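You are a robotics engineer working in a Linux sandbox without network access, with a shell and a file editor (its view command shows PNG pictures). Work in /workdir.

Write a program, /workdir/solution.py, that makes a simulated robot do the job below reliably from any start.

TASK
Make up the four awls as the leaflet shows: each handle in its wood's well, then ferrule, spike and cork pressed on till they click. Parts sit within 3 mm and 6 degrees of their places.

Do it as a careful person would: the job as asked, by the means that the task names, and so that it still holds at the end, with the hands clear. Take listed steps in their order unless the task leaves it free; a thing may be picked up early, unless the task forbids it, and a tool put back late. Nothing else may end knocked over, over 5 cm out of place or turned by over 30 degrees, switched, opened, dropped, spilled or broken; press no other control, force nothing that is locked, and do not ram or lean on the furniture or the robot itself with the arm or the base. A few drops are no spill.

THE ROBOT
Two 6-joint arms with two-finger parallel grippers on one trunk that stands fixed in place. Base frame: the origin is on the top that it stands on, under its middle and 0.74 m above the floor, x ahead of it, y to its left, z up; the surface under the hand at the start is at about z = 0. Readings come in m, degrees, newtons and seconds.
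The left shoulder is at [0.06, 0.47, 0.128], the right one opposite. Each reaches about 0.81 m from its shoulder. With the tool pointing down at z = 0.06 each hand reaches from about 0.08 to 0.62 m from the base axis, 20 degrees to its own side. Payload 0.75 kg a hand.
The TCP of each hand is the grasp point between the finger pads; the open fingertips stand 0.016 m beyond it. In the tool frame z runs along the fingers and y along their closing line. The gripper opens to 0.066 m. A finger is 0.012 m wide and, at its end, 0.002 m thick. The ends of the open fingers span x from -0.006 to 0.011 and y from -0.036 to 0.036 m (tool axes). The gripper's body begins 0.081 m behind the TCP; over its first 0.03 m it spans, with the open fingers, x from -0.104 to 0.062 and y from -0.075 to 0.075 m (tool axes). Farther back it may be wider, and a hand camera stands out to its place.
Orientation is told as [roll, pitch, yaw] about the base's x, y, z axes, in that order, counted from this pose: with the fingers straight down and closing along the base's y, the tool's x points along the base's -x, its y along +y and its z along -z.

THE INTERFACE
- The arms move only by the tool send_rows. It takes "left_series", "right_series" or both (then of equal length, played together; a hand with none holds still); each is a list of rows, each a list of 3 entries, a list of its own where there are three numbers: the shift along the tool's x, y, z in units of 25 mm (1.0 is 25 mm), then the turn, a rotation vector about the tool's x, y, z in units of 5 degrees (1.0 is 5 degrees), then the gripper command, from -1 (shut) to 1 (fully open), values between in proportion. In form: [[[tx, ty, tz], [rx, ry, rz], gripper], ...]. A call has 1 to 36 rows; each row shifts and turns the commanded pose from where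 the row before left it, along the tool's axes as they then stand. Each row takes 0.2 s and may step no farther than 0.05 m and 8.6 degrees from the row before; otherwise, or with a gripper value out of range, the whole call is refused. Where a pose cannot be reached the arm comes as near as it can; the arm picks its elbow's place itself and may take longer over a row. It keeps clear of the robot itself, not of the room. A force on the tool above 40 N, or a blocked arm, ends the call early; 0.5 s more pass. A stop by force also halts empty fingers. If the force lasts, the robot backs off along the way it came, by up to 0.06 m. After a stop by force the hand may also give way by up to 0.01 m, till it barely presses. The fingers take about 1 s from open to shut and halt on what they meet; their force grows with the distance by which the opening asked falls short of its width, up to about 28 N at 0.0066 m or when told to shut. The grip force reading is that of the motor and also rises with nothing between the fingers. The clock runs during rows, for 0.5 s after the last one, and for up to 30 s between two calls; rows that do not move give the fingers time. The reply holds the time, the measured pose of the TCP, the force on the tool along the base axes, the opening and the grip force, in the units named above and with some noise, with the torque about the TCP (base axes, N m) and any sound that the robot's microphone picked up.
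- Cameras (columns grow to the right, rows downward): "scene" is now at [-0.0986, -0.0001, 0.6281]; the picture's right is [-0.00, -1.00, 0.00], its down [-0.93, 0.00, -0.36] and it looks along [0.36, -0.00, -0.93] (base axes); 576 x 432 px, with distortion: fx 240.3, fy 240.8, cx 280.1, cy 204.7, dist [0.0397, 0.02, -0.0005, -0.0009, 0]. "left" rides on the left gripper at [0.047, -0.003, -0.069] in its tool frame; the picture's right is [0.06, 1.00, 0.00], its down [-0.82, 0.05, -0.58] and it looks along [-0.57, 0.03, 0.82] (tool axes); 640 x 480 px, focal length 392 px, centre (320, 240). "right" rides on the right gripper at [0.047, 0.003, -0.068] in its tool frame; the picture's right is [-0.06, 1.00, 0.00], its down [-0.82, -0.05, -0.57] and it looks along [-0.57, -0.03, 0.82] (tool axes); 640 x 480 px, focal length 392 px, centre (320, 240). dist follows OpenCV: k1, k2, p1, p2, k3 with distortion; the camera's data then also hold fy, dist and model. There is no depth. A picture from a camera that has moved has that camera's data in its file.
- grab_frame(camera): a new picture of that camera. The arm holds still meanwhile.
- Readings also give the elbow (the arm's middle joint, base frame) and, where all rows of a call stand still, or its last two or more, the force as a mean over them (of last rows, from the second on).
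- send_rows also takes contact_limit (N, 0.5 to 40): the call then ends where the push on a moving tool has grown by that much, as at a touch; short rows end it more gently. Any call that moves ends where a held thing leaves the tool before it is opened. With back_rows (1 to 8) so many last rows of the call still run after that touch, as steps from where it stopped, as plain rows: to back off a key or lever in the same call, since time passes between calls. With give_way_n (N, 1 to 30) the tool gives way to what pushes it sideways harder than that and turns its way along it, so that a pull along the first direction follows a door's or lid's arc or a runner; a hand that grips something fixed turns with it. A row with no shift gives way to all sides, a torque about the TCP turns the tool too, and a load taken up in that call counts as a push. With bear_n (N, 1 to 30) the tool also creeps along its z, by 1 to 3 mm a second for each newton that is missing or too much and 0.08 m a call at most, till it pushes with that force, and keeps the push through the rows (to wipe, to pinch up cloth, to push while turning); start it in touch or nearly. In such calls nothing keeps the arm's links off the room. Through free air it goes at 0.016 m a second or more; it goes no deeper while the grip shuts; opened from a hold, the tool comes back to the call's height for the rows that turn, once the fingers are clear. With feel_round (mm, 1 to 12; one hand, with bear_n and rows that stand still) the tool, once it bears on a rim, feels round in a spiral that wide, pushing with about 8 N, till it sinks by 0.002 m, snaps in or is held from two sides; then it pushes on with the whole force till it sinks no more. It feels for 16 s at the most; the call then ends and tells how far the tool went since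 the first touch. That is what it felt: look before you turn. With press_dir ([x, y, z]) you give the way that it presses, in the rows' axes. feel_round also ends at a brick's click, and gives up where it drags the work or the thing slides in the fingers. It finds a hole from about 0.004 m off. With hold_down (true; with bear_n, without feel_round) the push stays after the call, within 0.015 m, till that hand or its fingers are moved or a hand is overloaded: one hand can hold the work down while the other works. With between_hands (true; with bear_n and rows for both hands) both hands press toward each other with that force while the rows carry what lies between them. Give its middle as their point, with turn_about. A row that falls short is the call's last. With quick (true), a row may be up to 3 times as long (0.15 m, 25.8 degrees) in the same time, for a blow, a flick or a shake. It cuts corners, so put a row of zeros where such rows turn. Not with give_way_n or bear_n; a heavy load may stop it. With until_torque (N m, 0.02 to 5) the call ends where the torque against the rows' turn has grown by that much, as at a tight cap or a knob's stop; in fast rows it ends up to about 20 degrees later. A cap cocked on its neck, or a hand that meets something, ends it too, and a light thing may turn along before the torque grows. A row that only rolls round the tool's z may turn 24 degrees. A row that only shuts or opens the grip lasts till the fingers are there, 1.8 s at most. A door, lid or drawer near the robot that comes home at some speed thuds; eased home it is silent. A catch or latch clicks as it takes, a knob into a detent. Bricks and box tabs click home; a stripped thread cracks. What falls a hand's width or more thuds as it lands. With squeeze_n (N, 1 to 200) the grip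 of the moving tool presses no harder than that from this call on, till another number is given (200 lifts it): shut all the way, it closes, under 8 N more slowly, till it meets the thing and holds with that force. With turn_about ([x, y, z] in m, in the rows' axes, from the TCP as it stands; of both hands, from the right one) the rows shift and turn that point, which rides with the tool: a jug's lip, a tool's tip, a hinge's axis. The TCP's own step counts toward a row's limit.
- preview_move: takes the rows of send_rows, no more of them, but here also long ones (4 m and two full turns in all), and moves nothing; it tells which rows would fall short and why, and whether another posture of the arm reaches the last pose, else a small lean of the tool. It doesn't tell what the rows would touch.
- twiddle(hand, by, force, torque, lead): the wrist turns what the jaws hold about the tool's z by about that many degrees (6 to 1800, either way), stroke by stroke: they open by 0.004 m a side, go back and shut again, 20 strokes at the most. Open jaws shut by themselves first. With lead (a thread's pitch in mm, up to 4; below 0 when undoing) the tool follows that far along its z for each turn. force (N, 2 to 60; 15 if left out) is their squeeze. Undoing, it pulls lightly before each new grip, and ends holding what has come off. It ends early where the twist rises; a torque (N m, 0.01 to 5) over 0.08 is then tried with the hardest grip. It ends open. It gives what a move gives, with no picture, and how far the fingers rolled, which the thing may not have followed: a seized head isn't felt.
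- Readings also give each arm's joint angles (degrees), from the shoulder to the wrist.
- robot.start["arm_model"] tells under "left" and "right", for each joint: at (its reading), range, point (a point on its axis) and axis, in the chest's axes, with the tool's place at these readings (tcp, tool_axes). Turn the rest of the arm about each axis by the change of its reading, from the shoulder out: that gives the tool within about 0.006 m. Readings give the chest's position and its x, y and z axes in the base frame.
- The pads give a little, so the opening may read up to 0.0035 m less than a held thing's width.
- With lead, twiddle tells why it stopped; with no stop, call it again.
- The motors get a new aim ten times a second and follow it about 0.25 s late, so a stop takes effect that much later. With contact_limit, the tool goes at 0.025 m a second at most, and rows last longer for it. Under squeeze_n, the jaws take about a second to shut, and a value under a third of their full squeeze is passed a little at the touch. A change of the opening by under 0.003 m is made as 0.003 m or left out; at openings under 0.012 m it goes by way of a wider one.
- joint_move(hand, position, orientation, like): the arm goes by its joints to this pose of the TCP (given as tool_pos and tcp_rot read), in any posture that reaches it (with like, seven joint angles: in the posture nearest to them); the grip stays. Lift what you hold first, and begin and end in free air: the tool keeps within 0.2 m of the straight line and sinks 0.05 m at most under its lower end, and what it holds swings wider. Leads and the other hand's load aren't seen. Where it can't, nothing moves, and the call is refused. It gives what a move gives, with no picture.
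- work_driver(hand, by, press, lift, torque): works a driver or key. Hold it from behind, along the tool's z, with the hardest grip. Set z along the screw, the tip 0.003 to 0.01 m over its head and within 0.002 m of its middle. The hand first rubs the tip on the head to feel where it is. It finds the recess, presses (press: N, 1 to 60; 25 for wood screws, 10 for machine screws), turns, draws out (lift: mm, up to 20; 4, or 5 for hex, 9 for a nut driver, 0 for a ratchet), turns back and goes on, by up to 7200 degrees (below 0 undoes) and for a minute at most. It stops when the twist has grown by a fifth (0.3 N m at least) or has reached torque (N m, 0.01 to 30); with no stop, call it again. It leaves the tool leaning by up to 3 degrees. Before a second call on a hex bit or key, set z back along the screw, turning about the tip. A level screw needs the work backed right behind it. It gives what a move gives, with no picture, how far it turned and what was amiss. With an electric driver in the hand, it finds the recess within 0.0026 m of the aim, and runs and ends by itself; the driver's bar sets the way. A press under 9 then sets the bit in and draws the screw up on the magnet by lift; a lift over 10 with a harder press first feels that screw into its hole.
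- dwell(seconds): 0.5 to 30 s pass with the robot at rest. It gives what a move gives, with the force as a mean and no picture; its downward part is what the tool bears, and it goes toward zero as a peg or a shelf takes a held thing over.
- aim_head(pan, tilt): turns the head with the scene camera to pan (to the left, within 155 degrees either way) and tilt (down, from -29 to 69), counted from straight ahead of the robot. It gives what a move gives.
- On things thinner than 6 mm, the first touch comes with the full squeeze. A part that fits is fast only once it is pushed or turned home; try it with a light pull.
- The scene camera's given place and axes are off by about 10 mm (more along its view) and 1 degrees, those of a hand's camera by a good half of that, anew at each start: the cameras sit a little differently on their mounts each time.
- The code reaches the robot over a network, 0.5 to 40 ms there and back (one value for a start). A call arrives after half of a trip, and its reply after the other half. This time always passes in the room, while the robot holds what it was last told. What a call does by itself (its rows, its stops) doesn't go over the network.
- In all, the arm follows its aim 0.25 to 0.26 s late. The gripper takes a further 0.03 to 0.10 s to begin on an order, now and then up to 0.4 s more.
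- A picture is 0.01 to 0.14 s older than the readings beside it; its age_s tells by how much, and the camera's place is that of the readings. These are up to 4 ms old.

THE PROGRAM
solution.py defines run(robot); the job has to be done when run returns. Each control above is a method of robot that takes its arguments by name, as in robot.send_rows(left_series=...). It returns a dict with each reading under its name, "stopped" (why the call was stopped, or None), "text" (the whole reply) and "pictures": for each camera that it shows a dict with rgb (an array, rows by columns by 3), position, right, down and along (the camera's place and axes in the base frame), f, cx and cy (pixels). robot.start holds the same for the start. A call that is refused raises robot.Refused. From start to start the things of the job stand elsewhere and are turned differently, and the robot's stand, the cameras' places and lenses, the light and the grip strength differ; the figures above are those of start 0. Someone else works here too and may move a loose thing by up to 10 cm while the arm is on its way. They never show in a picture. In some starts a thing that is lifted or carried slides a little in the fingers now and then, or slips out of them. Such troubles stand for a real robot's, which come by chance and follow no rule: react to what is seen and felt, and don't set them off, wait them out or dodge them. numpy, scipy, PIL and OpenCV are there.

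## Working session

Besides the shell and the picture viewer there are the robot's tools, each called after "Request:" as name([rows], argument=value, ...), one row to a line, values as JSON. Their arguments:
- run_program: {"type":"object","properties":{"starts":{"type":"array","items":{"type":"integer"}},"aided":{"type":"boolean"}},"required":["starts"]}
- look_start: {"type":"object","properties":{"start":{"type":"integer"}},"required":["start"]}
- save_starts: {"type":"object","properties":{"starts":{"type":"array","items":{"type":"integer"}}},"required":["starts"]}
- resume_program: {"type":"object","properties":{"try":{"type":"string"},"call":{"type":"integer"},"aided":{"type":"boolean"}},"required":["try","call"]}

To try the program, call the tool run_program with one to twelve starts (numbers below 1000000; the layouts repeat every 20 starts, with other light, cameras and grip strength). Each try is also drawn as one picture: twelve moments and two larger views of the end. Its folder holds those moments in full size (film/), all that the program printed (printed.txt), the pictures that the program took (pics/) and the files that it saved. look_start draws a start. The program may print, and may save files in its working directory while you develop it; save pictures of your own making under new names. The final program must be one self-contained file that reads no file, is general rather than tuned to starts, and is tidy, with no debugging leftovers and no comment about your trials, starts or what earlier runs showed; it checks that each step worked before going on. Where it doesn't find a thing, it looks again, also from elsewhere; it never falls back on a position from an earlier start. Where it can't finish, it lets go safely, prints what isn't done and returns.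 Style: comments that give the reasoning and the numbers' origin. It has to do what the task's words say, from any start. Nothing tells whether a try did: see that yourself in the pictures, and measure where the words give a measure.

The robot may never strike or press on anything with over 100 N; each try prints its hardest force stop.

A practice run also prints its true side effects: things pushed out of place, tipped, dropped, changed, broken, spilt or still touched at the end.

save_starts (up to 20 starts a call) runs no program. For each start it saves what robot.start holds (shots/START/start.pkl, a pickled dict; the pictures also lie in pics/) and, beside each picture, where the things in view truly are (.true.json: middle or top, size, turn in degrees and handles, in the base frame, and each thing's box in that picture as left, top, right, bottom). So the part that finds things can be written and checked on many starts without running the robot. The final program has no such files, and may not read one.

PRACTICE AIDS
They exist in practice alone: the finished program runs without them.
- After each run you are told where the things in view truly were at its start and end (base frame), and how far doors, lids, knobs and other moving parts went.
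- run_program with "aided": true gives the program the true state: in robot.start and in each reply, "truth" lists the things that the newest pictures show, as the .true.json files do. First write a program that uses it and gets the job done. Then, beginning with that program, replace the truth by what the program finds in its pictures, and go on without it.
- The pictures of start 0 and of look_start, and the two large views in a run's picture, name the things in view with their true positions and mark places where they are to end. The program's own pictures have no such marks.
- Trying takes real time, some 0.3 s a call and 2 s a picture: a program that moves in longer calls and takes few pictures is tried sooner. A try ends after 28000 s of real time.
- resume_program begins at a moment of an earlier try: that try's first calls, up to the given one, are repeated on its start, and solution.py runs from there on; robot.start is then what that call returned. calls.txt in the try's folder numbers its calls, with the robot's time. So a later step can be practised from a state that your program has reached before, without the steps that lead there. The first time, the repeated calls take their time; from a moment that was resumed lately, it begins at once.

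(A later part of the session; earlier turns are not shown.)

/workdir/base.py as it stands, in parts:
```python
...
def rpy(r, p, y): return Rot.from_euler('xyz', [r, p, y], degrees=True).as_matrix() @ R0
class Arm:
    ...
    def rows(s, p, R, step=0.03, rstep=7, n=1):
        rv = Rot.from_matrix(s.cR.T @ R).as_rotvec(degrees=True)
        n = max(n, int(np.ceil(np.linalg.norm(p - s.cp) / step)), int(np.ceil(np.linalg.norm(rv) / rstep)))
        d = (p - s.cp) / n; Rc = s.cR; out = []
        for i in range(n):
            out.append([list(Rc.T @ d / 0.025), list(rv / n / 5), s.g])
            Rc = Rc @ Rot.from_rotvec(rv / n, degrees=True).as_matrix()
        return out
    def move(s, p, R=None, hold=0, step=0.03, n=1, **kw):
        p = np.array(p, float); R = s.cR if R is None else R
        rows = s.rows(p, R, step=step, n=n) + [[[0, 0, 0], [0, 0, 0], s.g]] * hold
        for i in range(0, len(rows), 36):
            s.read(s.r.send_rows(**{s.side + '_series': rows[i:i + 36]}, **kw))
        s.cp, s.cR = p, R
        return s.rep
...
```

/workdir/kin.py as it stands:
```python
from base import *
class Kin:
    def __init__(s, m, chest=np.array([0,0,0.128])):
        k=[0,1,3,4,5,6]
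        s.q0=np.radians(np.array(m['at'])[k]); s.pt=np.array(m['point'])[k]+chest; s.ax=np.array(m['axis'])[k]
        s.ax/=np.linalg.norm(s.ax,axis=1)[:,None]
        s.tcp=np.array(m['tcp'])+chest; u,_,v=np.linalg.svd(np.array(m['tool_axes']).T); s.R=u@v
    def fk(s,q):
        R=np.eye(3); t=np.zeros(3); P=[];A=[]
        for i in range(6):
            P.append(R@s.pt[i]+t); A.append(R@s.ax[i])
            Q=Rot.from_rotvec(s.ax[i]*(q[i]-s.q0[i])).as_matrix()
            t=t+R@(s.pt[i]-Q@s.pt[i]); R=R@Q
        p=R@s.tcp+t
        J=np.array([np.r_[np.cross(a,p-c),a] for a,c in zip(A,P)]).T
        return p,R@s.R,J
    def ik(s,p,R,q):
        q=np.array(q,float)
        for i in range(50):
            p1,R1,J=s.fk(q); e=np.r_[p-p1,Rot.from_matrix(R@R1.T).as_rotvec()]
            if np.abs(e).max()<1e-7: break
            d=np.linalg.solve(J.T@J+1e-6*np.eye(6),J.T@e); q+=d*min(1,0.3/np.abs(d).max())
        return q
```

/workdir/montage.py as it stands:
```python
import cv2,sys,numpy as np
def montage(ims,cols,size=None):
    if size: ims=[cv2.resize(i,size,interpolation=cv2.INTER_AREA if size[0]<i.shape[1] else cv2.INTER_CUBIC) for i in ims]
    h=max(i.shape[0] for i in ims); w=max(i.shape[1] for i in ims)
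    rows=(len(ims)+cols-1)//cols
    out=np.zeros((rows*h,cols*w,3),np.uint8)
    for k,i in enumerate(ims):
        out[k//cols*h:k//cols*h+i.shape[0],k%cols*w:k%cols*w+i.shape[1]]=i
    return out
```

View /workdir/v/a.png

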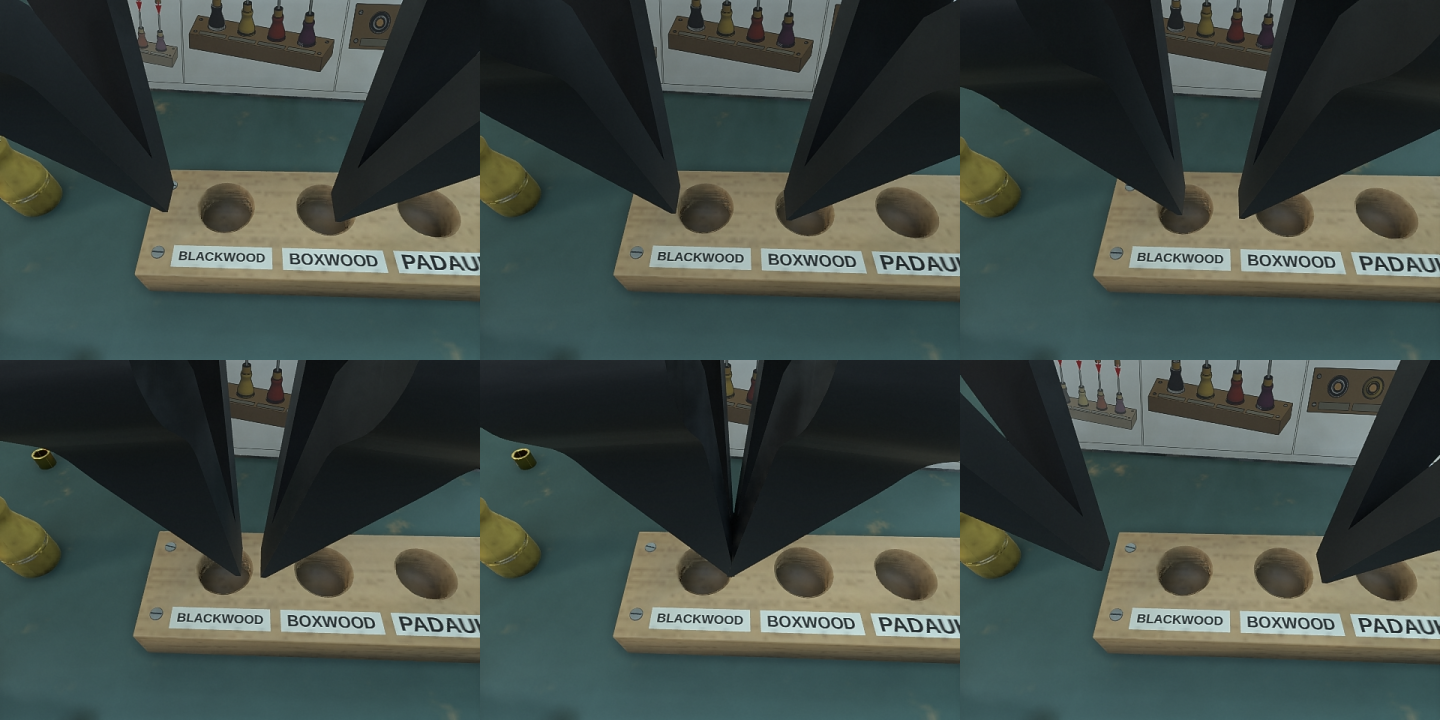

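View /workdir/v/b.png

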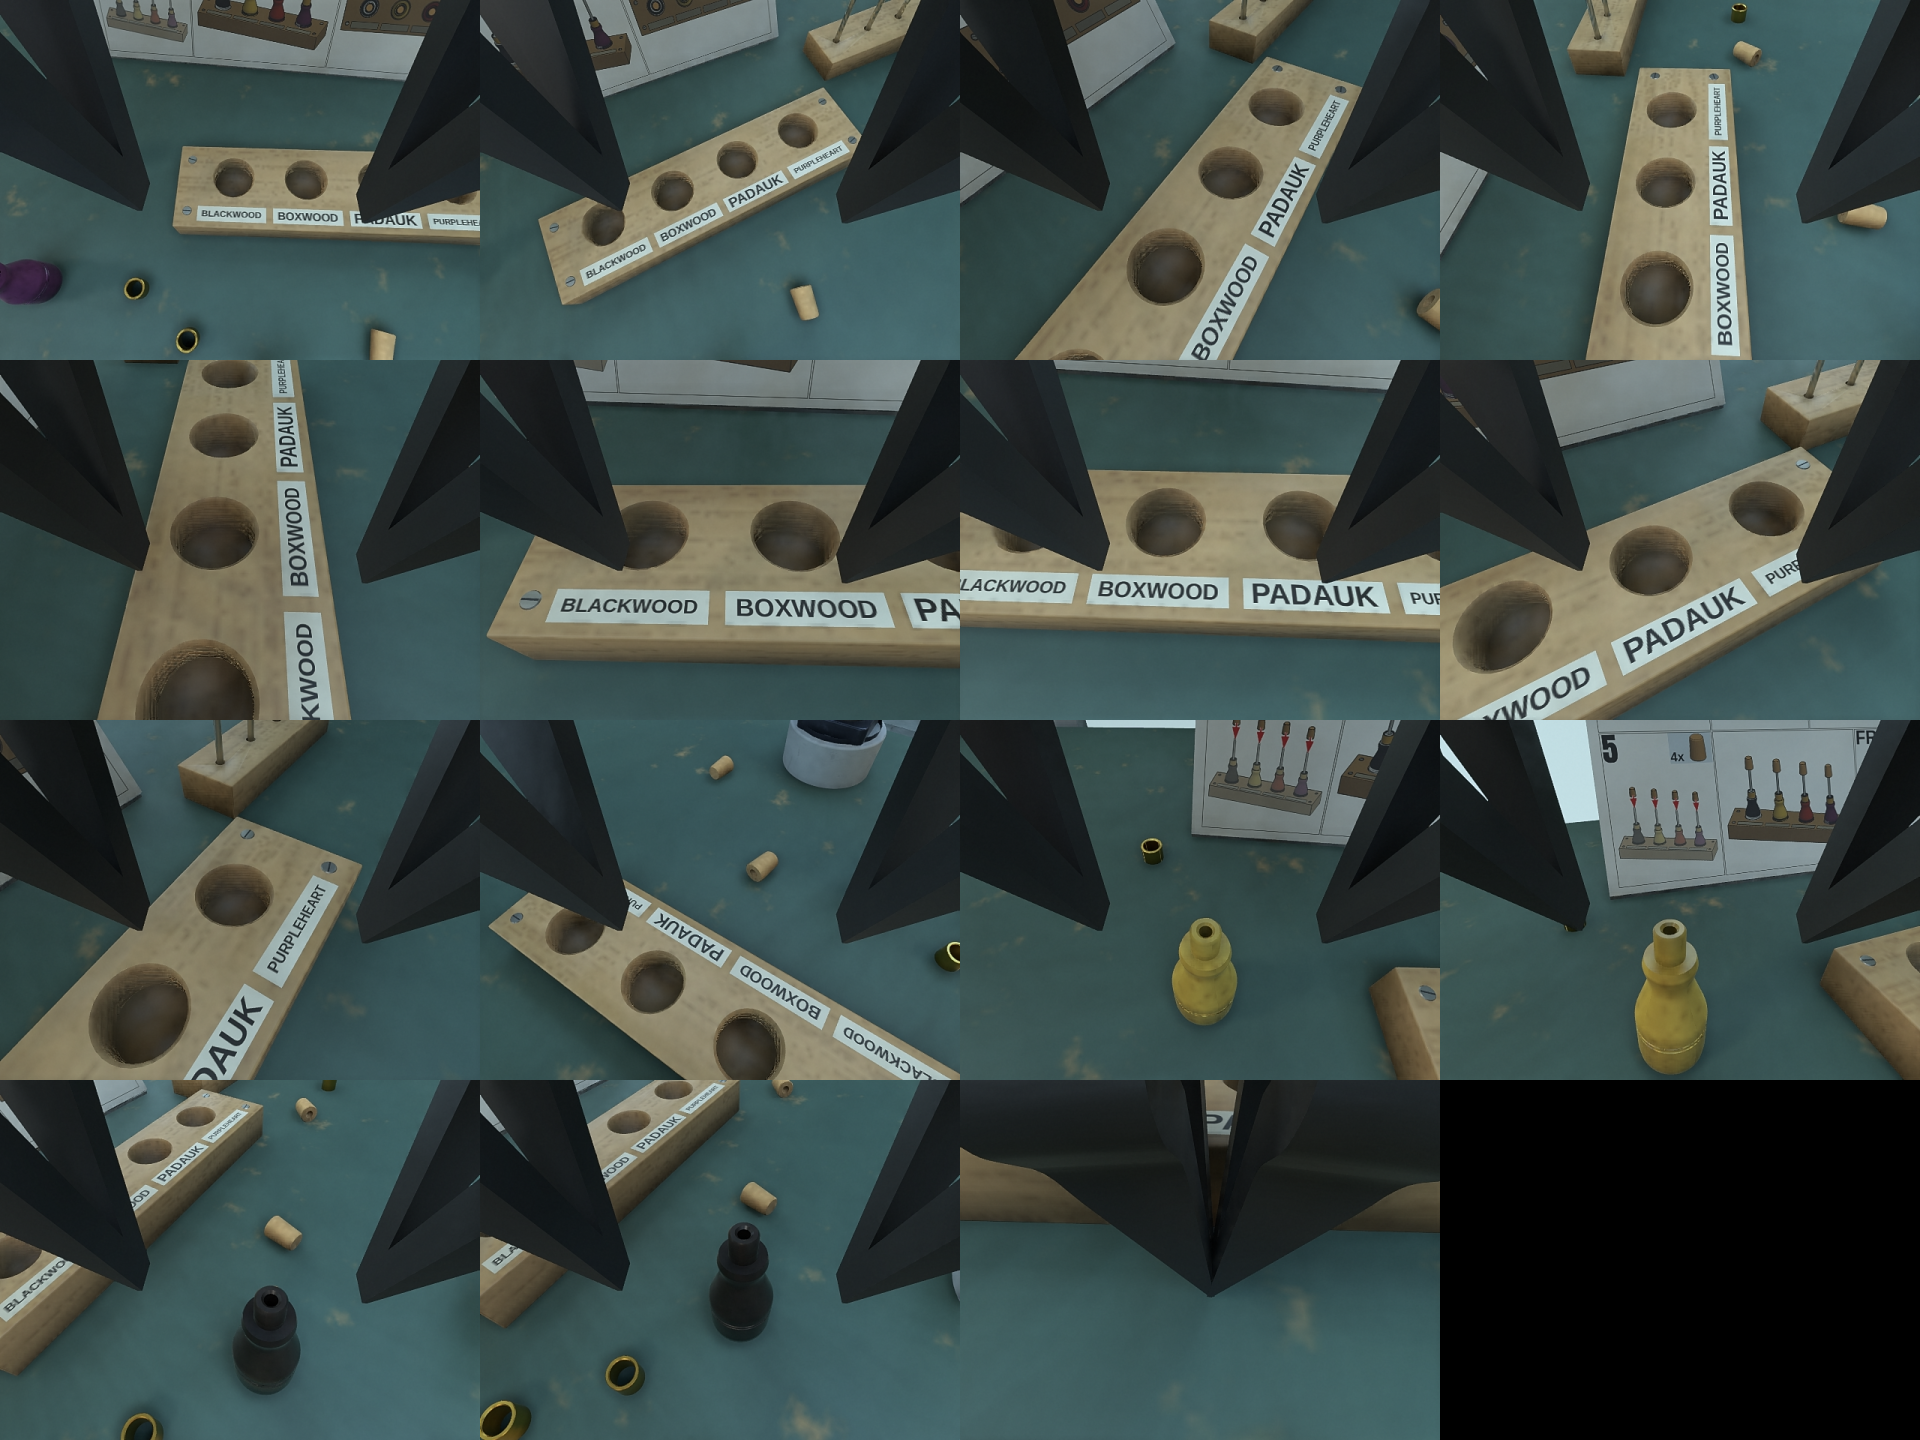

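```bash
cd /workdir; python -c "
import pickle
LOG=pickle.load(open('runs/004_start0/log.pkl','rb'))
for l in LOG[-3:-1]:
    print(l['cp'],l['p'],l['rep']['stopped'],[x for x in l['rep']['text'].split('\n') if not x.startswith('right')])
"; sed -n 64,77p runs/004_start0/calls.txt; ls runs/004_start0/film; python -c "
import json
for s in range(20):
    T=json.load(open(f'shots/{s}/pics/000_scene.true.json'))['things']
    print(s,sorted({(t['name'].split()[-1],tuple(t['size'])) for t in T}))
" | sort -k2 | uniq -f1
```

```text
[0.153 0.104 0.11 ] [0.1566 0.1102 0.1142] None ['t: 60.9', 'left_tool_pos: [0.1566, 0.1102, 0.1142]', 'left_tcp_rot: [0.7, -0.8, -59.6]', 'left_force: [-1.9, 5.7, -1.7]', 'left_wrist_torque: [-0.1, -0.08, -0.01]', 'left_opening: 0.0654', 'left_finger_force: 0.0', 'left_joint angles: [75.4, 5.9, 0.0, 104.9, -0.9, 68.6, 16.1]', 'left_elbow: [0.083, 0.383, 0.42]', "left joints allow a turn about the tool's z of: [190.0, -160.0]", 'chest position: [-0.0001, -0.0002, 0.1281]', 'chest axes: [[1.0, 0.0, 0.0], [0.0, 1.0, 0.0], [0.0, 0.0, 1.0]]', 'head pan, tilt: [-0.1, 68.8]']
[0.1  0.2  0.11] [0.1424 0.1298 0.1066] None ['t: 61.9', 'left_tool_pos: [0.1424, 0.1298, 0.1066]', 'left_tcp_rot: [0.7, 0.5, -59.8]', 'left_force: [1.1, -5.6, 0.5]', 'left_wrist_torque: [0.09, 0.0, -0.03]', 'left_opening: 0.0654', 'left_finger_force: 0.0', 'left_joint angles: [76.7, 3.3, 0.0, 109.8, -0.5, 67.6, 17.0]', 'left_elbow: [0.078, 0.3951, 0.424]', "left hand out of reach, approached as far as the arm can: row 2 (row 2: the arm would meet the robot's body; short by 0.024 m and 0.0 degrees)", "left joints allow a turn about the tool's z of: [80.0, -150.0]", 'chest position: [-0.0001, -0.0002, 0.1281]', 'chest axes: [[1.0, 0.0, 0.0], [0.0, 1.0, 0.0], [0.0, 0.0, 1.0]]', 'head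 pan, tilt: [-0.1, 68.8]']
64 57.0 s grab_frame
65 58.5 s send_rows
66 58.6 s grab_frame
67 60.9 s send_rows
68 61.0 s grab_frame
69 61.9 s send_rows
70 62.0 s grab_frame
71 64.3 s send_rows
72 65.9 s send_rows
73 67.0 s send_rows
74 69.4 s send_rows
75 69.5 s grab_frame
76 70.6 s send_rows
77 72.0 s send_rows
00_0s.png
01_6s.png
02_12s.png
03_17s.png
04_24s.png
05_30s.png
06_43s.png
07_50s.png
08_57s.png
09_62s.png
10_67s.png
11_72s.png
16 [('ferrule', (0.016, 0.016, 0.014)), ('guard', (0.017, 0.017, 0.024)), ('handle', (0.034, 0.034, 0.08)), ('leaflet', (0.42, 0.193, 0.265)), ('spike', (0.005, 0.005, 0.092))]
0 [('ferrule', (0.016, 0.016, 0.014)), ('guard', (0.017, 0.017, 0.024)), ('handle', (0.034, 0.034, 0.08)), ('spike', (0.005, 0.005, 0.092))]
```

View /workdir/runs/004_start0/film.png

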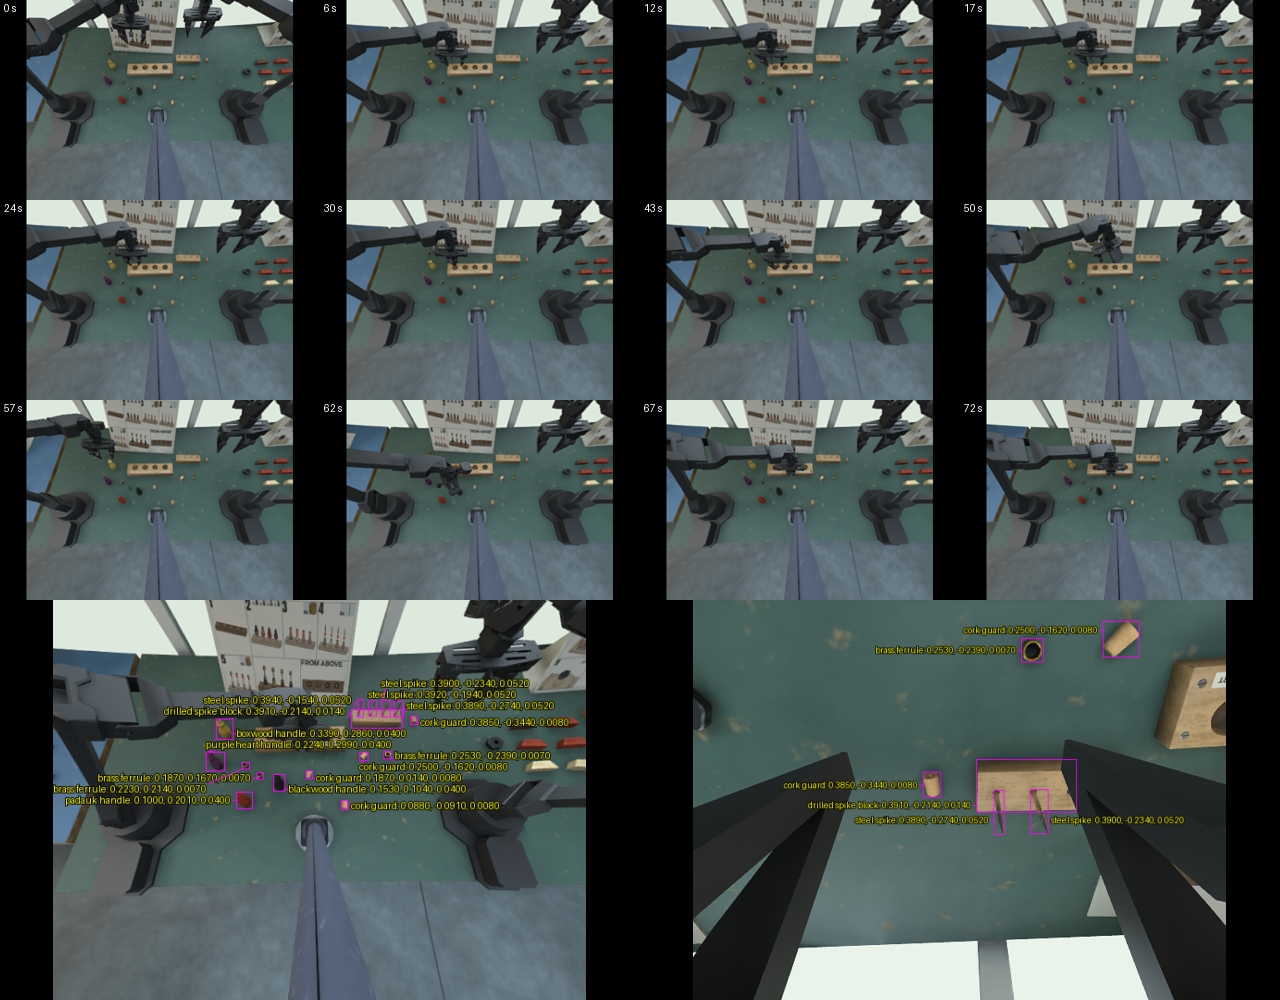

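```bash
cd /workdir; cat base.py > solution.py; tail -n +2 kin.py >> solution.py; cat >> solution.py <<'E'
def run(robot):
    L, R = Arm(robot, 'left'), Arm(robot, 'right')
    R.move([0.25,-0.4,0.25]); L.move([0.28,0.2,0.2],rpy(0,0,0))
    def prev(A,poses):
        p0,R0_=A.cp,A.cR; rows=[]
        for p,Rm in poses:
            p=np.array(p); rows.append([list(R0_.T@(p-p0)/0.025),list(Rot.from_matrix(R0_.T@Rm).as_rotvec(degrees=True)/5),1]); p0,R0_=p,Rm
        return robot.preview_move(**{A.side+'_series':rows})['text']
    t0=time.time(); seen=set()
    import re
    for yaw in [0,-60,-120,60]:
        print('yaw',yaw,time.time()-t0)
        for x in np.arange(0.2,-0.01,-0.04):
            line=''
            for y in np.arange(0.36,-0.13,-0.04):
                t=prev(L,[([0.28,y,0.2],rpy(0,0,yaw)),([0.28,y,0.08],rpy(0,0,yaw)),([x,y,0.08],rpy(0,0,yaw))])
                line+=' .' if 'every row' in t else ' B' if 'body' in t else ' S' if 'stretch' in t else ' ?'
                k=re.sub(r'[\d.]+','',t)
                if k not in seen: seen.add(k); print('   ',t)
            print('%.2f'%x,line)
E
```

```text
(no output)
```

Request:
run_program(starts=[0])

```text
start 0: the program ran to its end; ended at 16 s after 314 calls; force stops 0; side effects: none; picture: runs/005_start0/film.png
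truly, at the start (base frame, m): blackwood handle middle [0.153, 0.104, 0.04], turned 146.0 degrees; boxwood handle middle [0.339, 0.286, 0.04], turned 69.0 degrees; padauk handle middle [0.1, 0.201, 0.04], turned -155.0 degrees; purpleheart handle middle [0.224, 0.299, 0.04], turned 80.0 degrees; brass ferrule middle [0.456, 0.331, 0.007], turned -29.0 degrees; steel spike middle [0.394, -0.154, 0.052], turned 87.0 degrees; cork guard middle [0.25, -0.162, 0.008], turned -45.0 degrees; brass ferrule middle [0.187, 0.167, 0.007], turned -120.0 degrees; steel spike middle [0.392, -0.194, 0.052], turned 87.0 degrees; cork guard middle [0.385, -0.344, 0.008], turned 2.0 degrees; brass ferrule middle [0.223, 0.214, 0.007], turned -41.0 degrees; steel spike middle [0.39, -0.234, 0.052], turned 87.0 degrees; cork guard middle [0.088, -0.091, 0.008], turned -7.0 degrees; brass ferrule middle [0.253, -0.239, 0.007], turned 32.0 degrees; steel spike middle [0.389, -0.274, 0.052], turned 87.0 degrees; cork guard middle [0.187, 0.014, 0.008], turned 167.0 degrees
truly, at the end (base frame, m): blackwood handle middle [0.153, 0.104, 0.04], turned 146.0 degrees; boxwood handle middle [0.339, 0.286, 0.04], turned 69.0 degrees; padauk handle middle [0.1, 0.201, 0.04], turned -155.0 degrees; purpleheart handle middle [0.224, 0.299, 0.04], turned 80.0 degrees; brass ferrule middle [0.456, 0.331, 0.007], turned -29.0 degrees; steel spike middle [0.394, -0.154, 0.052], turned 87.0 degrees; cork guard middle [0.25, -0.162, 0.008], turned -45.0 degrees; brass ferrule middle [0.187, 0.167, 0.007], turned -120.0 degrees; steel spike middle [0.392, -0.194, 0.052], turned 87.0 degrees; cork guard middle [0.385, -0.344, 0.008], turned 2.0 degrees; brass ferrule middle [0.223, 0.214, 0.007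], turned -41.0 degrees; steel spike middle [0.39, -0.234, 0.052], turned 87.0 degrees; cork guard middle [0.088, -0.091, 0.008], turned -7.0 degrees; brass ferrule middle [0.253, -0.239, 0.007], turned 32.0 degrees; steel spike middle [0.389, -0.274, 0.052], turned 87.0 degrees; cork guard middle [0.187, 0.014, 0.008], turned 167.0 degrees
 left hand would fall short: row 1, 2, 3 (row 1: the arm is stretched; short by 0.098 m and 0.0 degrees; no clear posture reaches the last pose from here; it does with the tool turned by [-21.0, 21.0, -1.0] degrees about the base axes)
0.16  B . . . . . . . . B S S S
    left hand would fall short: row 3 (row 3: the arm would meet the robot's body; short by 0.045 m and 0.0 degrees; no clear posture reaches the last pose from here)
    left hand would fall short: row 1, 3 (row 1: the arm is stretched; short by 0.019 m and 0.0 degrees; no clear posture reaches the last pose from here; it does with the tool turned by [-21.0, 21.0, -1.0] degrees about the base axes)
0.12  B . . . B B B B B B S S S
    left hand would fall short: row 3 (row 3: the arm would meet the robot's body; short by 0.055 m and 0.0 degrees; no clear posture reaches the last pose from here; it does with the tool turned by [-21.0, 21.0, -1.0] degrees about the base axes)
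    left hand would fall short: row 3 (row 3: the arm would meet the robot's body; short by 0.091 m and 0.0 degrees; no clear posture reaches the last pose from here; it does with the tool turned by [0.0, 30.0, -1.0] degrees about the base axes)
    left hand would fall short: row 1, 3 (row 1: the arm is stretched; short by 0.019 m and 0.0 degrees; no clear posture reaches the last pose from here; it does with the tool turned by [0.0, 30.0, -1.0] degrees about the base axes)
    left hand would fall short: row 1, 2, 3 (row 1: the arm is stretched; short by 0.059 m and 0.0 degrees; no clear posture reaches the last pose from here)
0.08  B B B B B B B B B B S S S
    left hand would fall short: row 1, 3 (row 1: the arm is stretched; short by 0.019 m and 0.0 degrees; no clear posture reaches the last pose from here)
0.04  B B B B B B B B B B S S S
-0.00  B B B B B B B B B B S S S
yaw -60 13.240388631820679
0.20  . . . . . . . . . . S S S
0.16  . . . . . . . . . B S S S
0.12  . . . . . B B B B B S S S
0.08  B B B B B B B B B B S S S
0.04  B B B B B B B B B B S S S
-0.00  B B B B B B B B B B S S S
yaw -120 26.059795379638672
0.20  . . . . . . . . . . S S S
0.16  B . . . . . . . . B S S S
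0.12  B . . . B B B B B B S S S
0.08  B B B B B B B B B B S S S
0.04  B B B B B B B B B B S S S
-0.00  B B B B B B B B B B S S S
yaw 60 41.05379581451416
0.20  . . . . . . . . . . S S S
0.16  B . . . . . . . . B S S S
0.12  B . . . . B B B B B S S S
0.08  B B B B B B B B B B S S S
0.04  B B B B B B B B B B S S S
-0.00  B B B B B B B B B B S S S
```

```bash
cd /workdir; cat base.py > solution.py; tail -n +2 kin.py >> solution.py; cat >> solution.py <<'E'
import re
def run(robot):
    L, R = Arm(robot, 'left'), Arm(robot, 'right')
    R.move([0.25,-0.4,0.25]); L.move([0.28,0.2,0.2],rpy(0,0,0))
    def prev(A,poses):
        p0,R0_=A.cp,A.cR; rows=[]
        for p,Rm in poses:
            p=np.array(p); rows.append([list(R0_.T@(p-p0)/0.025),list(Rot.from_matrix(R0_.T@Rm).as_rotvec(degrees=True)/5),1]); p0,R0_=p,Rm
        return robot.preview_move(**{A.side+'_series':rows})['text']
    def lean(az,t,yaw):  # tool points toward azimuth az, leaning t
        return Rot.from_rotvec(np.radians(t)*np.array([np.sin(np.radians(az)),-np.cos(np.radians(az)),0])).as_matrix()@rpy(0,0,yaw)
    ys=[0.36,0.32,0.28,0.24,0.2,0.16,0.12,0.08,0.04,0.0]
    print('            ',ys)
    for z,az,t,yaw in [(0.02,0,0,-60),(0.08,0,0,-60),(0.2,0,0,-60),(0.3,0,0,-60),(0.02,0,0,0),(0.02,0,0,-90),(0.02,0,0,-180),(0.02,180,15,-60),(0.02,180,30,-60),(0.02,180,30,-180),(0.02,180,45,-180),(0.02,-90,30,-90),(0.02,-90,60,-90),(0.02,-135,30,-135),(0.15,0,60,0),(0.15,0,90,0),(0.15,-45,60,-45)]:
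        line=''
        for y in ys:
            Rm=lean(az,t,yaw)
            x0=0.28 if az or not t else 0.42
            xs=np.arange(x0,x0-0.33,-0.01)
            tt=prev(L,[([x0,y,0.2],rpy(0,0,yaw/2)),([x0,y,z],Rm)]+[([x,y,z],Rm) for x in xs])
            m=re.search(r'\(row (\d+): ([^;]*)',tt)
            rows=[int(a) for a in re.findall(r'\d+',tt.split('(')[0])]
            if not m: line+='   ok '
            else:
                k=int(m.group(1)); line+=' %4d%s'%(round(xs[max(0,k-3)]*100) if k>2 else 99,'B' if 'body' in m.group(2) else 'S' if 'stretch' in m.group(2) else '?')
                if 'body' not in m.group(2) and 'stretch' not in m.group(2): print(tt[-200:])
        print(z,az,t,yaw,'\t',line)
E
```

```text
(no output)
```

Request:
run_program(starts=[0], aided=true)

```text
start 0: the program ran to its end; ended at 11 s after 172 calls; force stops 0; side effects: none; picture: runs/006_start0/film.png
truly, at the start (base frame, m): blackwood handle middle [0.153, 0.104, 0.04], turned 146.0 degrees; boxwood handle middle [0.339, 0.286, 0.04], turned 69.0 degrees; padauk handle middle [0.1, 0.201, 0.04], turned -155.0 degrees; purpleheart handle middle [0.224, 0.299, 0.04], turned 80.0 degrees; brass ferrule middle [0.456, 0.331, 0.007], turned -29.0 degrees; steel spike middle [0.394, -0.154, 0.052], turned 87.0 degrees; cork guard middle [0.25, -0.162, 0.008], turned -45.0 degrees; brass ferrule middle [0.187, 0.167, 0.007], turned -120.0 degrees; steel spike middle [0.392, -0.194, 0.052], turned 87.0 degrees; cork guard middle [0.385, -0.344, 0.008], turned 2.0 degrees; brass ferrule middle [0.223, 0.214, 0.007], turned -41.0 degrees; steel spike middle [0.39, -0.234, 0.052], turned 87.0 degrees; cork guard middle [0.088, -0.091, 0.008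], turned -7.0 degrees; brass ferrule middle [0.253, -0.239, 0.007], turned 32.0 degrees; steel spike middle [0.389, -0.274, 0.052], turned 87.0 degrees; cork guard middle [0.187, 0.014, 0.008], turned 167.0 degrees
truly, at the end (base frame, m): blackwood handle middle [0.153, 0.104, 0.04], turned 146.0 degrees; boxwood handle middle [0.339, 0.286, 0.04], turned 69.0 degrees; padauk handle middle [0.1, 0.201, 0.04], turned -155.0 degrees; purpleheart handle middle [0.224, 0.299, 0.04], turned 80.0 degrees; brass ferrule middle [0.456, 0.331, 0.007], turned -29.0 degrees; steel spike middle [0.394, -0.154, 0.052], turned 87.0 degrees; cork guard middle [0.25, -0.162, 0.008], turned -45.0 degrees; brass ferrule middle [0.187, 0.167, 0.007], turned -120.0 degrees; steel spike middle [0.392, -0.194, 0.052], turned 87.0 degrees; cork guard middle [0.385, -0.344, 0.008], turned 2.0 degrees; brass ferrule middle [0.223, 0.214, 0.007], turned -41.0 degrees; steel spike middle [0.39, -0.234, 0.052], turned 87.0 degrees; cork guard middle [0.088, -0.091, 0.008], turned -7.0 degrees; brass ferrule middle [0.253, -0.239, 0.007], turned 32.0 degrees; steel spike middle [0.389, -0.274, 0.052], turned 87.0 degrees; cork guard middle [0.187, 0.014, 0.008], turned 167.0 degrees
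    9B   10B   11B   12B   13B   14B   14B   15B   16B
0.08 0 0 -60 	    10B    9B   10B   11B   12B   13B   14B   14B   15B   16B
0.2 0 0 -60 	     8B    9B   10B   11B   12B   13B   14B   15B   16B   17B
9, 20, 21, 22, 23, 24, 25, 26, 27, 28, 29, 30, 31, 32, 33, 34, 35 (row 2: joint 5 at its end (1 is at the shoulder); short by 0.005 m and 1.0 degrees; no clear posture reaches the last pose from here)
0.3 0 0 -60 	     8B    9B   10B   11B   12B   13B   14B   15B   99?   99S
0.02 0 0 0 	    18B   14B   10B   11B   12B   12B   13B   14B   15B   16B
0.02 0 0 -90 	    19B    9B   10B   11B   12B   13B   14B   14B   15B   16B
0.02 0 0 -180 	    18B   14B   10B   11B   12B   13B   13B   14B   15B   16B
0.02 180 15 -60 	    11B    4B    5B    6B    7B    7B    8B    9B   10B   11B
0.02 180 30 -60 	    10B    1B    0B    1B    2B    3B    3B    4B    8B    8B
0.02 180 30 -180 	    15B   11B    0B    1B    2B    3B    4B    5B    5B    6B
0.02 180 45 -180 	    15B   10B   -4B   -3B   -2B   -2B   -1B    4B    5B    5B
0.02 -90 30 -90 	    23B   16B   11B    8B    9B   10B   11B   12B   13B   14B
, 20, 21, 22, 23, 24, 25, 26, 27, 28, 29, 30, 31, 32, 33, 34, 35 (row 19: joint 6 at its end (1 is at the shoulder); short by 0.011 m and 0.0 degrees; no clear posture reaches the last pose from here)
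: row 21, 22, 23, 24, 25, 26, 27, 28, 29, 30, 31, 32, 33, 34, 35 (row 21: joint 6 at its end (1 is at the shoulder); short by 0.011 m and 1.0 degrees; no clear posture reaches the last pose from here)
hort: row 22, 23, 24, 25, 26, 27, 28, 29, 30, 31, 32, 33, 34, 35 (row 22: joint 6 at its end (1 is at the shoulder); short by 0.011 m and 1.0 degrees; no clear posture reaches the last pose from here)
0.02 -90 60 -90 	    24B   23B   18B   17B   12?   10?    9?   10B   11B   12B
0.02 -135 30 -135 	    19B   17B    8B    2B    3B    4B    5B    6B    7B    8B
0.15 0 60 0 	    25B   26B   27B   28B   29B   30B   31B   32B   99S   99S
0.15 0 90 0 	    28B   29B   30B   31B   32B   32B   33B   34B   99S   99S
, 21, 22, 23, 24, 25, 26, 27, 28, 29, 30, 31, 32, 33, 34, 35 (row 6: the arm can't take that pose from this posture; short by 0.008 m and 0.0 degrees; no clear posture reaches the last pose from here)
, 21, 22, 23, 24, 25, 26, 27, 28, 29, 30, 31, 32, 33, 34, 35 (row 2: the arm can't take that pose from this posture; short by 0.003 m and 4.0 degrees; no clear posture reaches the last pose from here)
0.15 -45 60 -45 	    18B   18B   25?   99?   21B   22B   23B   24B   25B   26B
```

```bash
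cd /workdir; python -c "
from montage import *
from base import *
import pickle
LOG=pickle.load(open('runs/004_start0/log.pkl','rb'))
V=[l for l in LOG if l['tag']=='v']
outs=[]
for l in (V[1],V[3]):
    c=l['pic']
    X,Y=np.meshgrid(np.arange(0.38,0.22,-0.0004),np.arange(0.24,-0.14,-0.0004),indexing='ij')
    P=np.stack([X,Y,X*0+0.035],-1)-c['position']
    d=P@c['along'];u=c['cx']+c['f']*(P@c['right'])/d;v=c['cy']+c['f']*(P@c['down'])/d
    o=cv2.remap(c['rgb'][:,:,::-1].copy(),u.astype('f4'),v.astype('f4'),cv2.INTER_CUBIC)
    for k in range(0,o.shape[1],50): cv2.line(o,(k,0),(k,8),(0,0,255)); cv2.putText(o,str(round(240-k*0.4)),(k,20),0,0.35,(0,0,255))
    for k in range(0,o.shape[0],50): cv2.line(o,(0,k),(8,k),(0,0,255)); cv2.putText(o,str(round(380-k*0.4)),(10,k),0,0.35,(0,0,255))
    outs.append(o)
cv2.imwrite('v/a.png',montage(outs,1))
c=V[5]['pic']['rgb'][::-1,::-1,::-1]
cv2.imwrite('v/b.png',cv2.resize(c[180:380,40:340],None,fx=4,fy=4,interpolation=cv2.INTER_NEAREST))
"
```

```text
(no output)
```

View /workdir/v/a.png

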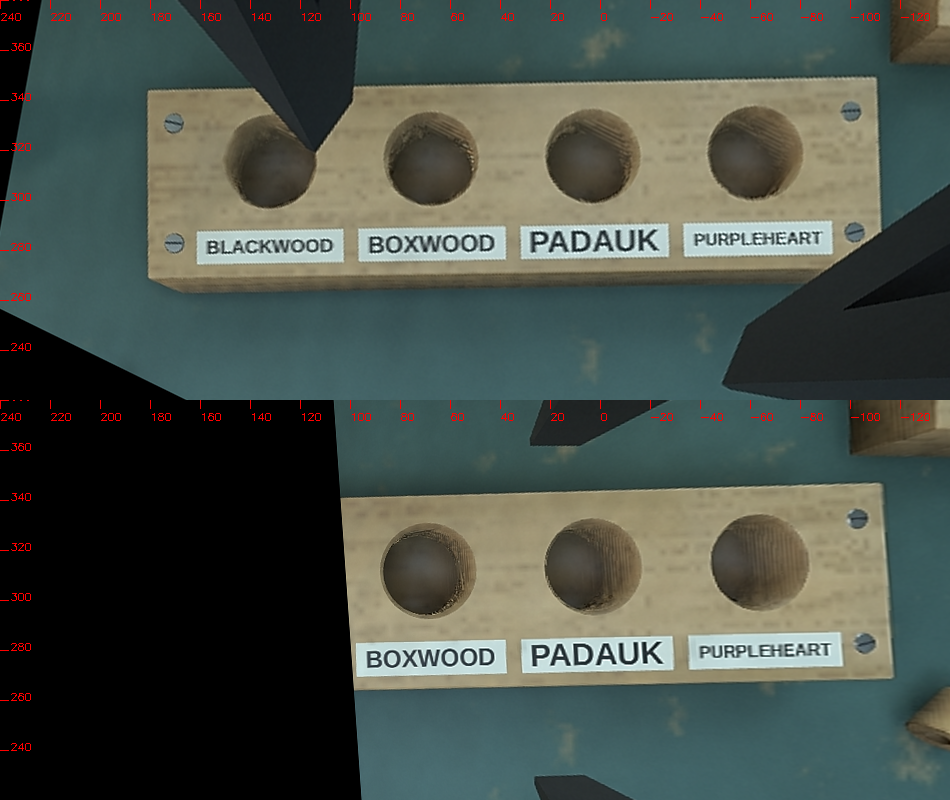

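View /workdir/v/b.png

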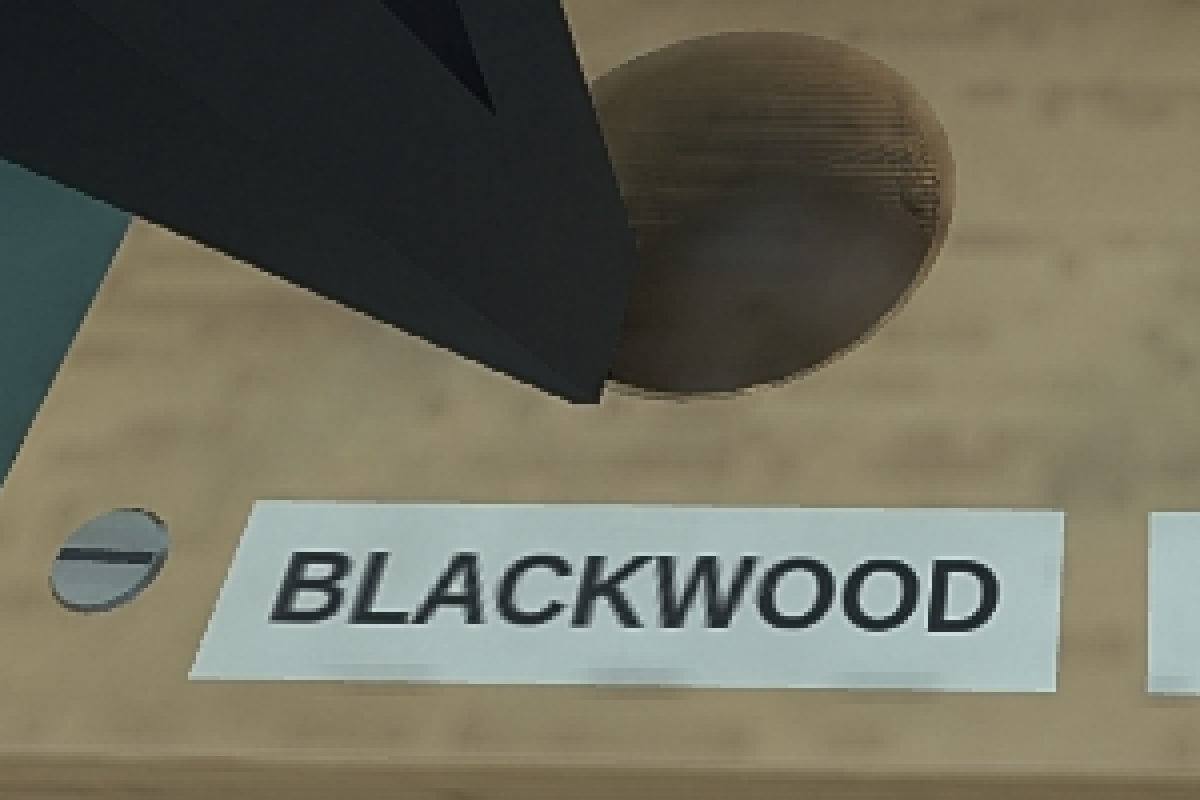

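```bash
cd /workdir; cat > vis0.py <<'E'
from base import *
from scipy.optimize import least_squares
from scipy.ndimage import gaussian_filter1d
F=391.8; C0=np.array([319.5,239.5])
def camT(c):
    T=np.eye(4); M=np.array([c['right'],c['down'],c['along']]).T; u,_,v=np.linalg.svd(M); T[:3,:3]=u@v; T[:3,3]=c['position']; return T
def se3(x):
    T=np.eye(4); T[:3,:3]=Rot.from_rotvec(x[3:6]).as_matrix(); T[:3,3]=x[:3]; return T
def inv(T):
    U=np.eye(4); U[:3,:3]=T[:3,:3].T; U[:3,3]=-T[:3,:3].T@T[:3,3]; return U
def app(T,X): return X@T[:3,:3].T+T[:3,3]
def proj(X): return X[...,:2]/np.maximum(X[...,2:],1e-3)*F+C0
def normals(X,Tn):
    t=proj(X+1e-4*Tn)-proj(X); t/=np.linalg.norm(t,axis=1)[:,None]+1e-12; return np.c_[t[:,1],-t[:,0]]
def profile(img,uv,n,reach):
    s=np.arange(-reach-2,reach+2.01,0.5); t=np.c_[-n[:,1],n[:,0]]; acc=0
    for o in (-1,0,1):
        P=(uv[:,None]+s[None,:,None]*n[:,None]+o*t[:,None]).astype('f4')
        acc=acc+cv2.remap(img,P[...,0],P[...,1],cv2.INTER_LINEAR,borderMode=cv2.BORDER_REPLICATE)
    return s,acc/3
def edges(img,uv,n,reach,dirs=None,soft=None):
    s,pr=profile(img,uv,n,reach)
    g=gaussian_filter1d(pr,1.4,axis=1,order=1)*2
    m=np.linalg.norm(g,axis=2) if dirs is None else np.einsum('nkc,nc->nk',g,dirs)
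    m=m[:,3:-3]; s=s[3:-3]
    peak=(m[:,1:-1]>=m[:,:-2])&(m[:,1:-1]>m[:,2:])
    w=np.exp(-0.5*(s[1:-1]/(soft or reach))**2)
    k=np.argmax(np.where(peak,m[:,1:-1]*w,-1e9),axis=1)+1; i=np.arange(len(uv))
    a,b,c=m[i,k-1],m[i,k],m[i,k+1]
    d=s[k]+0.5*np.clip(0.5*(a-c)/np.minimum(a-2*b+c,-1e-6),-1,1)
    return d,np.where(peak[i,k-1],b,0)
def rect(cx,cy,hx,hy,z,nx,ny):
    P=[];T=[]
    for sg in (1,-1):
        a=np.linspace(-1,1,nx+2)[1:-1]; P.append(np.c_[cx+a*hx,a*0+cy+sg*hy,a*0+z]); T.append(np.tile([-sg,0,0.],(nx,1)))
        a=np.linspace(-1,1,ny+2)[1:-1]; P.append(np.c_[a*0+cx+sg*hx,cy+a*hy,a*0+z]); T.append(np.tile([0,sg,0.],(ny,1)))
    return np.vstack(P),np.vstack(T)
def circ(cx,cy,r,z,n):
    a=np.arange(n)*2*np.pi/n; return np.c_[cx+r*np.cos(a),cy+r*np.sin(a),a*0+z],np.c_[-np.sin(a),np.cos(a),a*0]
E
cat > rackfit.py <<'E'
from vis0 import *
import pickle
from montage import *
LOG=pickle.load(open('runs/004_start0/log.pkl','rb'))
V=[l for l in LOG if l['tag'] in 'vj']
# rack frame: origin top middle of the well row, x away from labels, y left
def model(g):
    pitch=0.065; rw,lx,lhx,lhy,bx,bhx,bhy,lz,sx1,sx2,sy,sr,sz=g
    P=[];T=[];K=[]
    def add(a,k): P.append(a[0]);T.append(a[1]);K.extend([k]*len(a[0]))
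    for i in range(4):
        y=(1.5-i)*pitch
        add(circ(0,y,rw,0,32),0); add(rect(lx,y,lhx,lhy,lz,4,12),1)
    add(rect(bx,0,bhx,bhy,0,14,50),2)
    for x in (sx1,sx2):
        for s in (1,-1): add(circ(x,s*sy,sr,sz,12),3)
    return np.vstack(P),np.vstack(T),np.array(K)
g=np.array([18.8,-34,6.7,29.5,-10,37.5,146,0.2,14.5,-33.5,136,4,0.5])/1000
W=se3([0.3165,0.0355,0.035,0,0,np.radians(1.0)])
Ts=[inv(camT(l['pic']))@W for l in V]
ims=[l['pic']['rgb'].astype('f4') for l in V]
def meas(k,g,reach):
    P,T,K=model(g); X=app(Ts[k],P); uv=proj(X); n=normals(X,T@Ts[k][:3,:3].T)
    dirs=np.array([[1,1,.5],[0,-.3,-1.2],[-1,-.3,0],[1,0,-1]])[K]*-1
    d,st=edges(ims[k],uv,n,reach,dirs)
    gr=cv2.erode(ims[k].max(2),np.ones((7,7)))
    ok=(uv[:,0]>5)&(uv[:,0]<634)&(uv[:,1]>5)&(uv[:,1]<474)&(st>3)
    ui=np.clip(uv,0,[639,479]).astype(int); ok&=(gr[ui[:,1],ui[:,0]]>45)|(K!=2)
    return ok,uv+d[:,None]*n,n
for reach in (20,12,6,4,2.5):
    for k in range(len(V)):
        ok,e,n=meas(k,g,reach); P=model(g)[0][ok]
        r=least_squares(lambda x:((proj(app(Ts[k]@se3(x),P))-e[ok])*n[ok]).sum(1),np.zeros(6),loss='cauchy',f_scale=reach/6,x_scale=0.01)
        Ts[k]=Ts[k]@se3(r.x)
for it in range(3):
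    M=[meas(k,g,2.5) for k in range(len(V))]
    def res(x):
        P=model(g+x[:len(g)])[0]
        return np.concatenate([((proj(app(Ts[k]@se3(x[len(g)+6*k:][:6]),P[ok]))-e[ok])*n[ok]).sum(1) for k,(ok,e,n) in enumerate(M)])
    r=least_squares(res,np.zeros(len(g)+6*len(V)),loss='cauchy',f_scale=0.3,x_scale=0.001,max_nfev=8)
    for k in range(len(V)): Ts[k]=Ts[k]@se3(r.x[len(g)+6*k:][:6])
    g=g+r.x[:len(g)]; print(g*1000,np.median(abs(r.fun)))
out=[]
for k,l in enumerate(V):
    Tc=W@inv(Ts[k]); Tr=camT(l['pic'])
    ok,e,n=meas(k,g,2.5); d=((proj(app(Ts[k],model(g)[0]))-e)*n).sum(1)[ok]
    print(l['tag'],l['p'],np.round((Tc[:3,3]-Tr[:3,3])*1000,2),np.round(Rot.from_matrix(Tc[:3,:3]@Tr[:3,:3].T).as_rotvec(degrees=True),2),ok.sum(),round(np.median(abs(d)),2))
    im=l['pic']['rgb'][:,:,::-1].copy()
    for u in proj(app(Ts[k],model(g)[0]))[ok]: cv2.circle(im,tuple(int(a) for a in u),1,(0,0,255),-1)
    out.append(im[::-1,::-1])
cv2.imwrite('v/a.png',montage(out[13:],4,(400,300)))
pickle.dump((g,Ts),open('rackfit.pkl','wb'))
E
time python rackfit.py
```

```text
[ 18.8443 -34.1324   6.5638  29.4761 -10.0925  37.7285 146.2372   0.3976  14.7969 -32.8759 135.641    3.8374   0.6718] 0.2325453249974055
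[ 18.905  -34.2653   6.5737  29.4724 -10.1959  38.0756 146.5933   0.5976  15.7767 -32.2469 135.8894   3.7892   0.3453] 0.20602022714502935
[ 18.9681 -34.4481   6.6052  29.487   -9.5358  39.2447 146.962    0.6193  16.2173 -32.3169 136.1717   3.8276   0.0723] 0.1322223928715217
j [0.2718 0.1208 0.1352] [-5.9  -2.25 -1.2 ] [ 0.69 -0.51 -0.5 ] 260 0.13
j [0.2528 0.1111 0.1348] [-6.34 -2.18 -1.49] [ 0.54 -0.76 -0.52] 245 0.11
j [0.2692 0.1206 0.135 ] [-6.   -1.96 -1.21] [ 0.67 -0.51 -0.54] 262 0.12
j [0.2694 0.1188 0.125 ] [-5.96 -2.21 -1.36] [ 0.68 -0.47 -0.52] 242 0.13
j [0.2697 0.12   0.1317] [-6.15 -2.22 -1.52] [ 0.67 -0.55 -0.52] 254 0.1
j [0.2635 0.1311 0.1205] [-6.77 -1.79 -1.43] [ 0.71 -0.61 -0.53] 220 0.13
j [0.2683 0.1222 0.131 ] [-6.11 -2.25 -1.58] [ 0.7  -0.56 -0.51] 249 0.11
j [0.2605 0.116  0.1325] [-6.33 -3.54 -1.61] [ 0.96 -0.56 -0.36] 251 0.17
j [0.2691 0.1209 0.1332] [-6.03 -2.1  -1.65] [ 0.65 -0.53 -0.52] 254 0.11
j [0.2646 0.1293 0.1343] [-6.14 -2.19 -0.96] [ 0.74 -0.44 -0.46] 223 0.11
j [0.2691 0.1215 0.1344] [-6.   -2.22 -1.53] [ 0.67 -0.56 -0.5 ] 259 0.11
j [0.2698 0.121  0.1348] [-6.23 -2.26 -1.77] [ 0.65 -0.57 -0.52] 259 0.11
j [0.2697 0.1206 0.1352] [-6.04 -2.1  -1.64] [ 0.65 -0.59 -0.52] 259 0.11
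v [0.2513 0.1226 0.2025] [ 1.12 -4.43  3.18] [ 0.98  1.34 -0.08] 301 0.3
v [0.2491 0.0526 0.2023] [-4.07 -2.05  0.22] [ 0.42 -0.58  0.15] 408 0.13
v [0.2998 0.0591 0.1089] [-1.36 -1.5  -2.15] [ 0.61 -0.98 -0.36] 258 0.11
v [0.3003 0.0614 0.1248] [ 0.93 -2.76 -1.87] [ 0.56 -1.2  -0.4 ] 261 0.13
v [0.301  0.0965 0.0711] [ 0.61 -2.33 -2.01] [ 0.69 -0.94 -0.72] 226 0.14
v [0.2911 0.0999 0.0722] [ 7.61 -1.46  0.91] [ 0.43  4.55 -0.86] 123 0.53
v [0.2876 0.0521 0.0834] [-7.38 -2.62 -3.13] [ 0.6  -0.85 -0.48] 214 0.13
v [0.2906 0.0035 0.0835] [-2.59 -2.52 -2.46] [ 0.53 -0.67 -0.45] 214 0.16
v [ 0.2923 -0.0296  0.0829] [ 0.15 -3.13 -2.4 ] [ 0.43 -0.89 -0.31] 173 0.11
v [0.3007 0.0477 0.1388] [ 1.37 -7.93 -0.53] [ 0.61 -1.64 -0.3 ] 200 0.12
real	0m11.609s
user	0m15.732s
sys	0m0.332s
```

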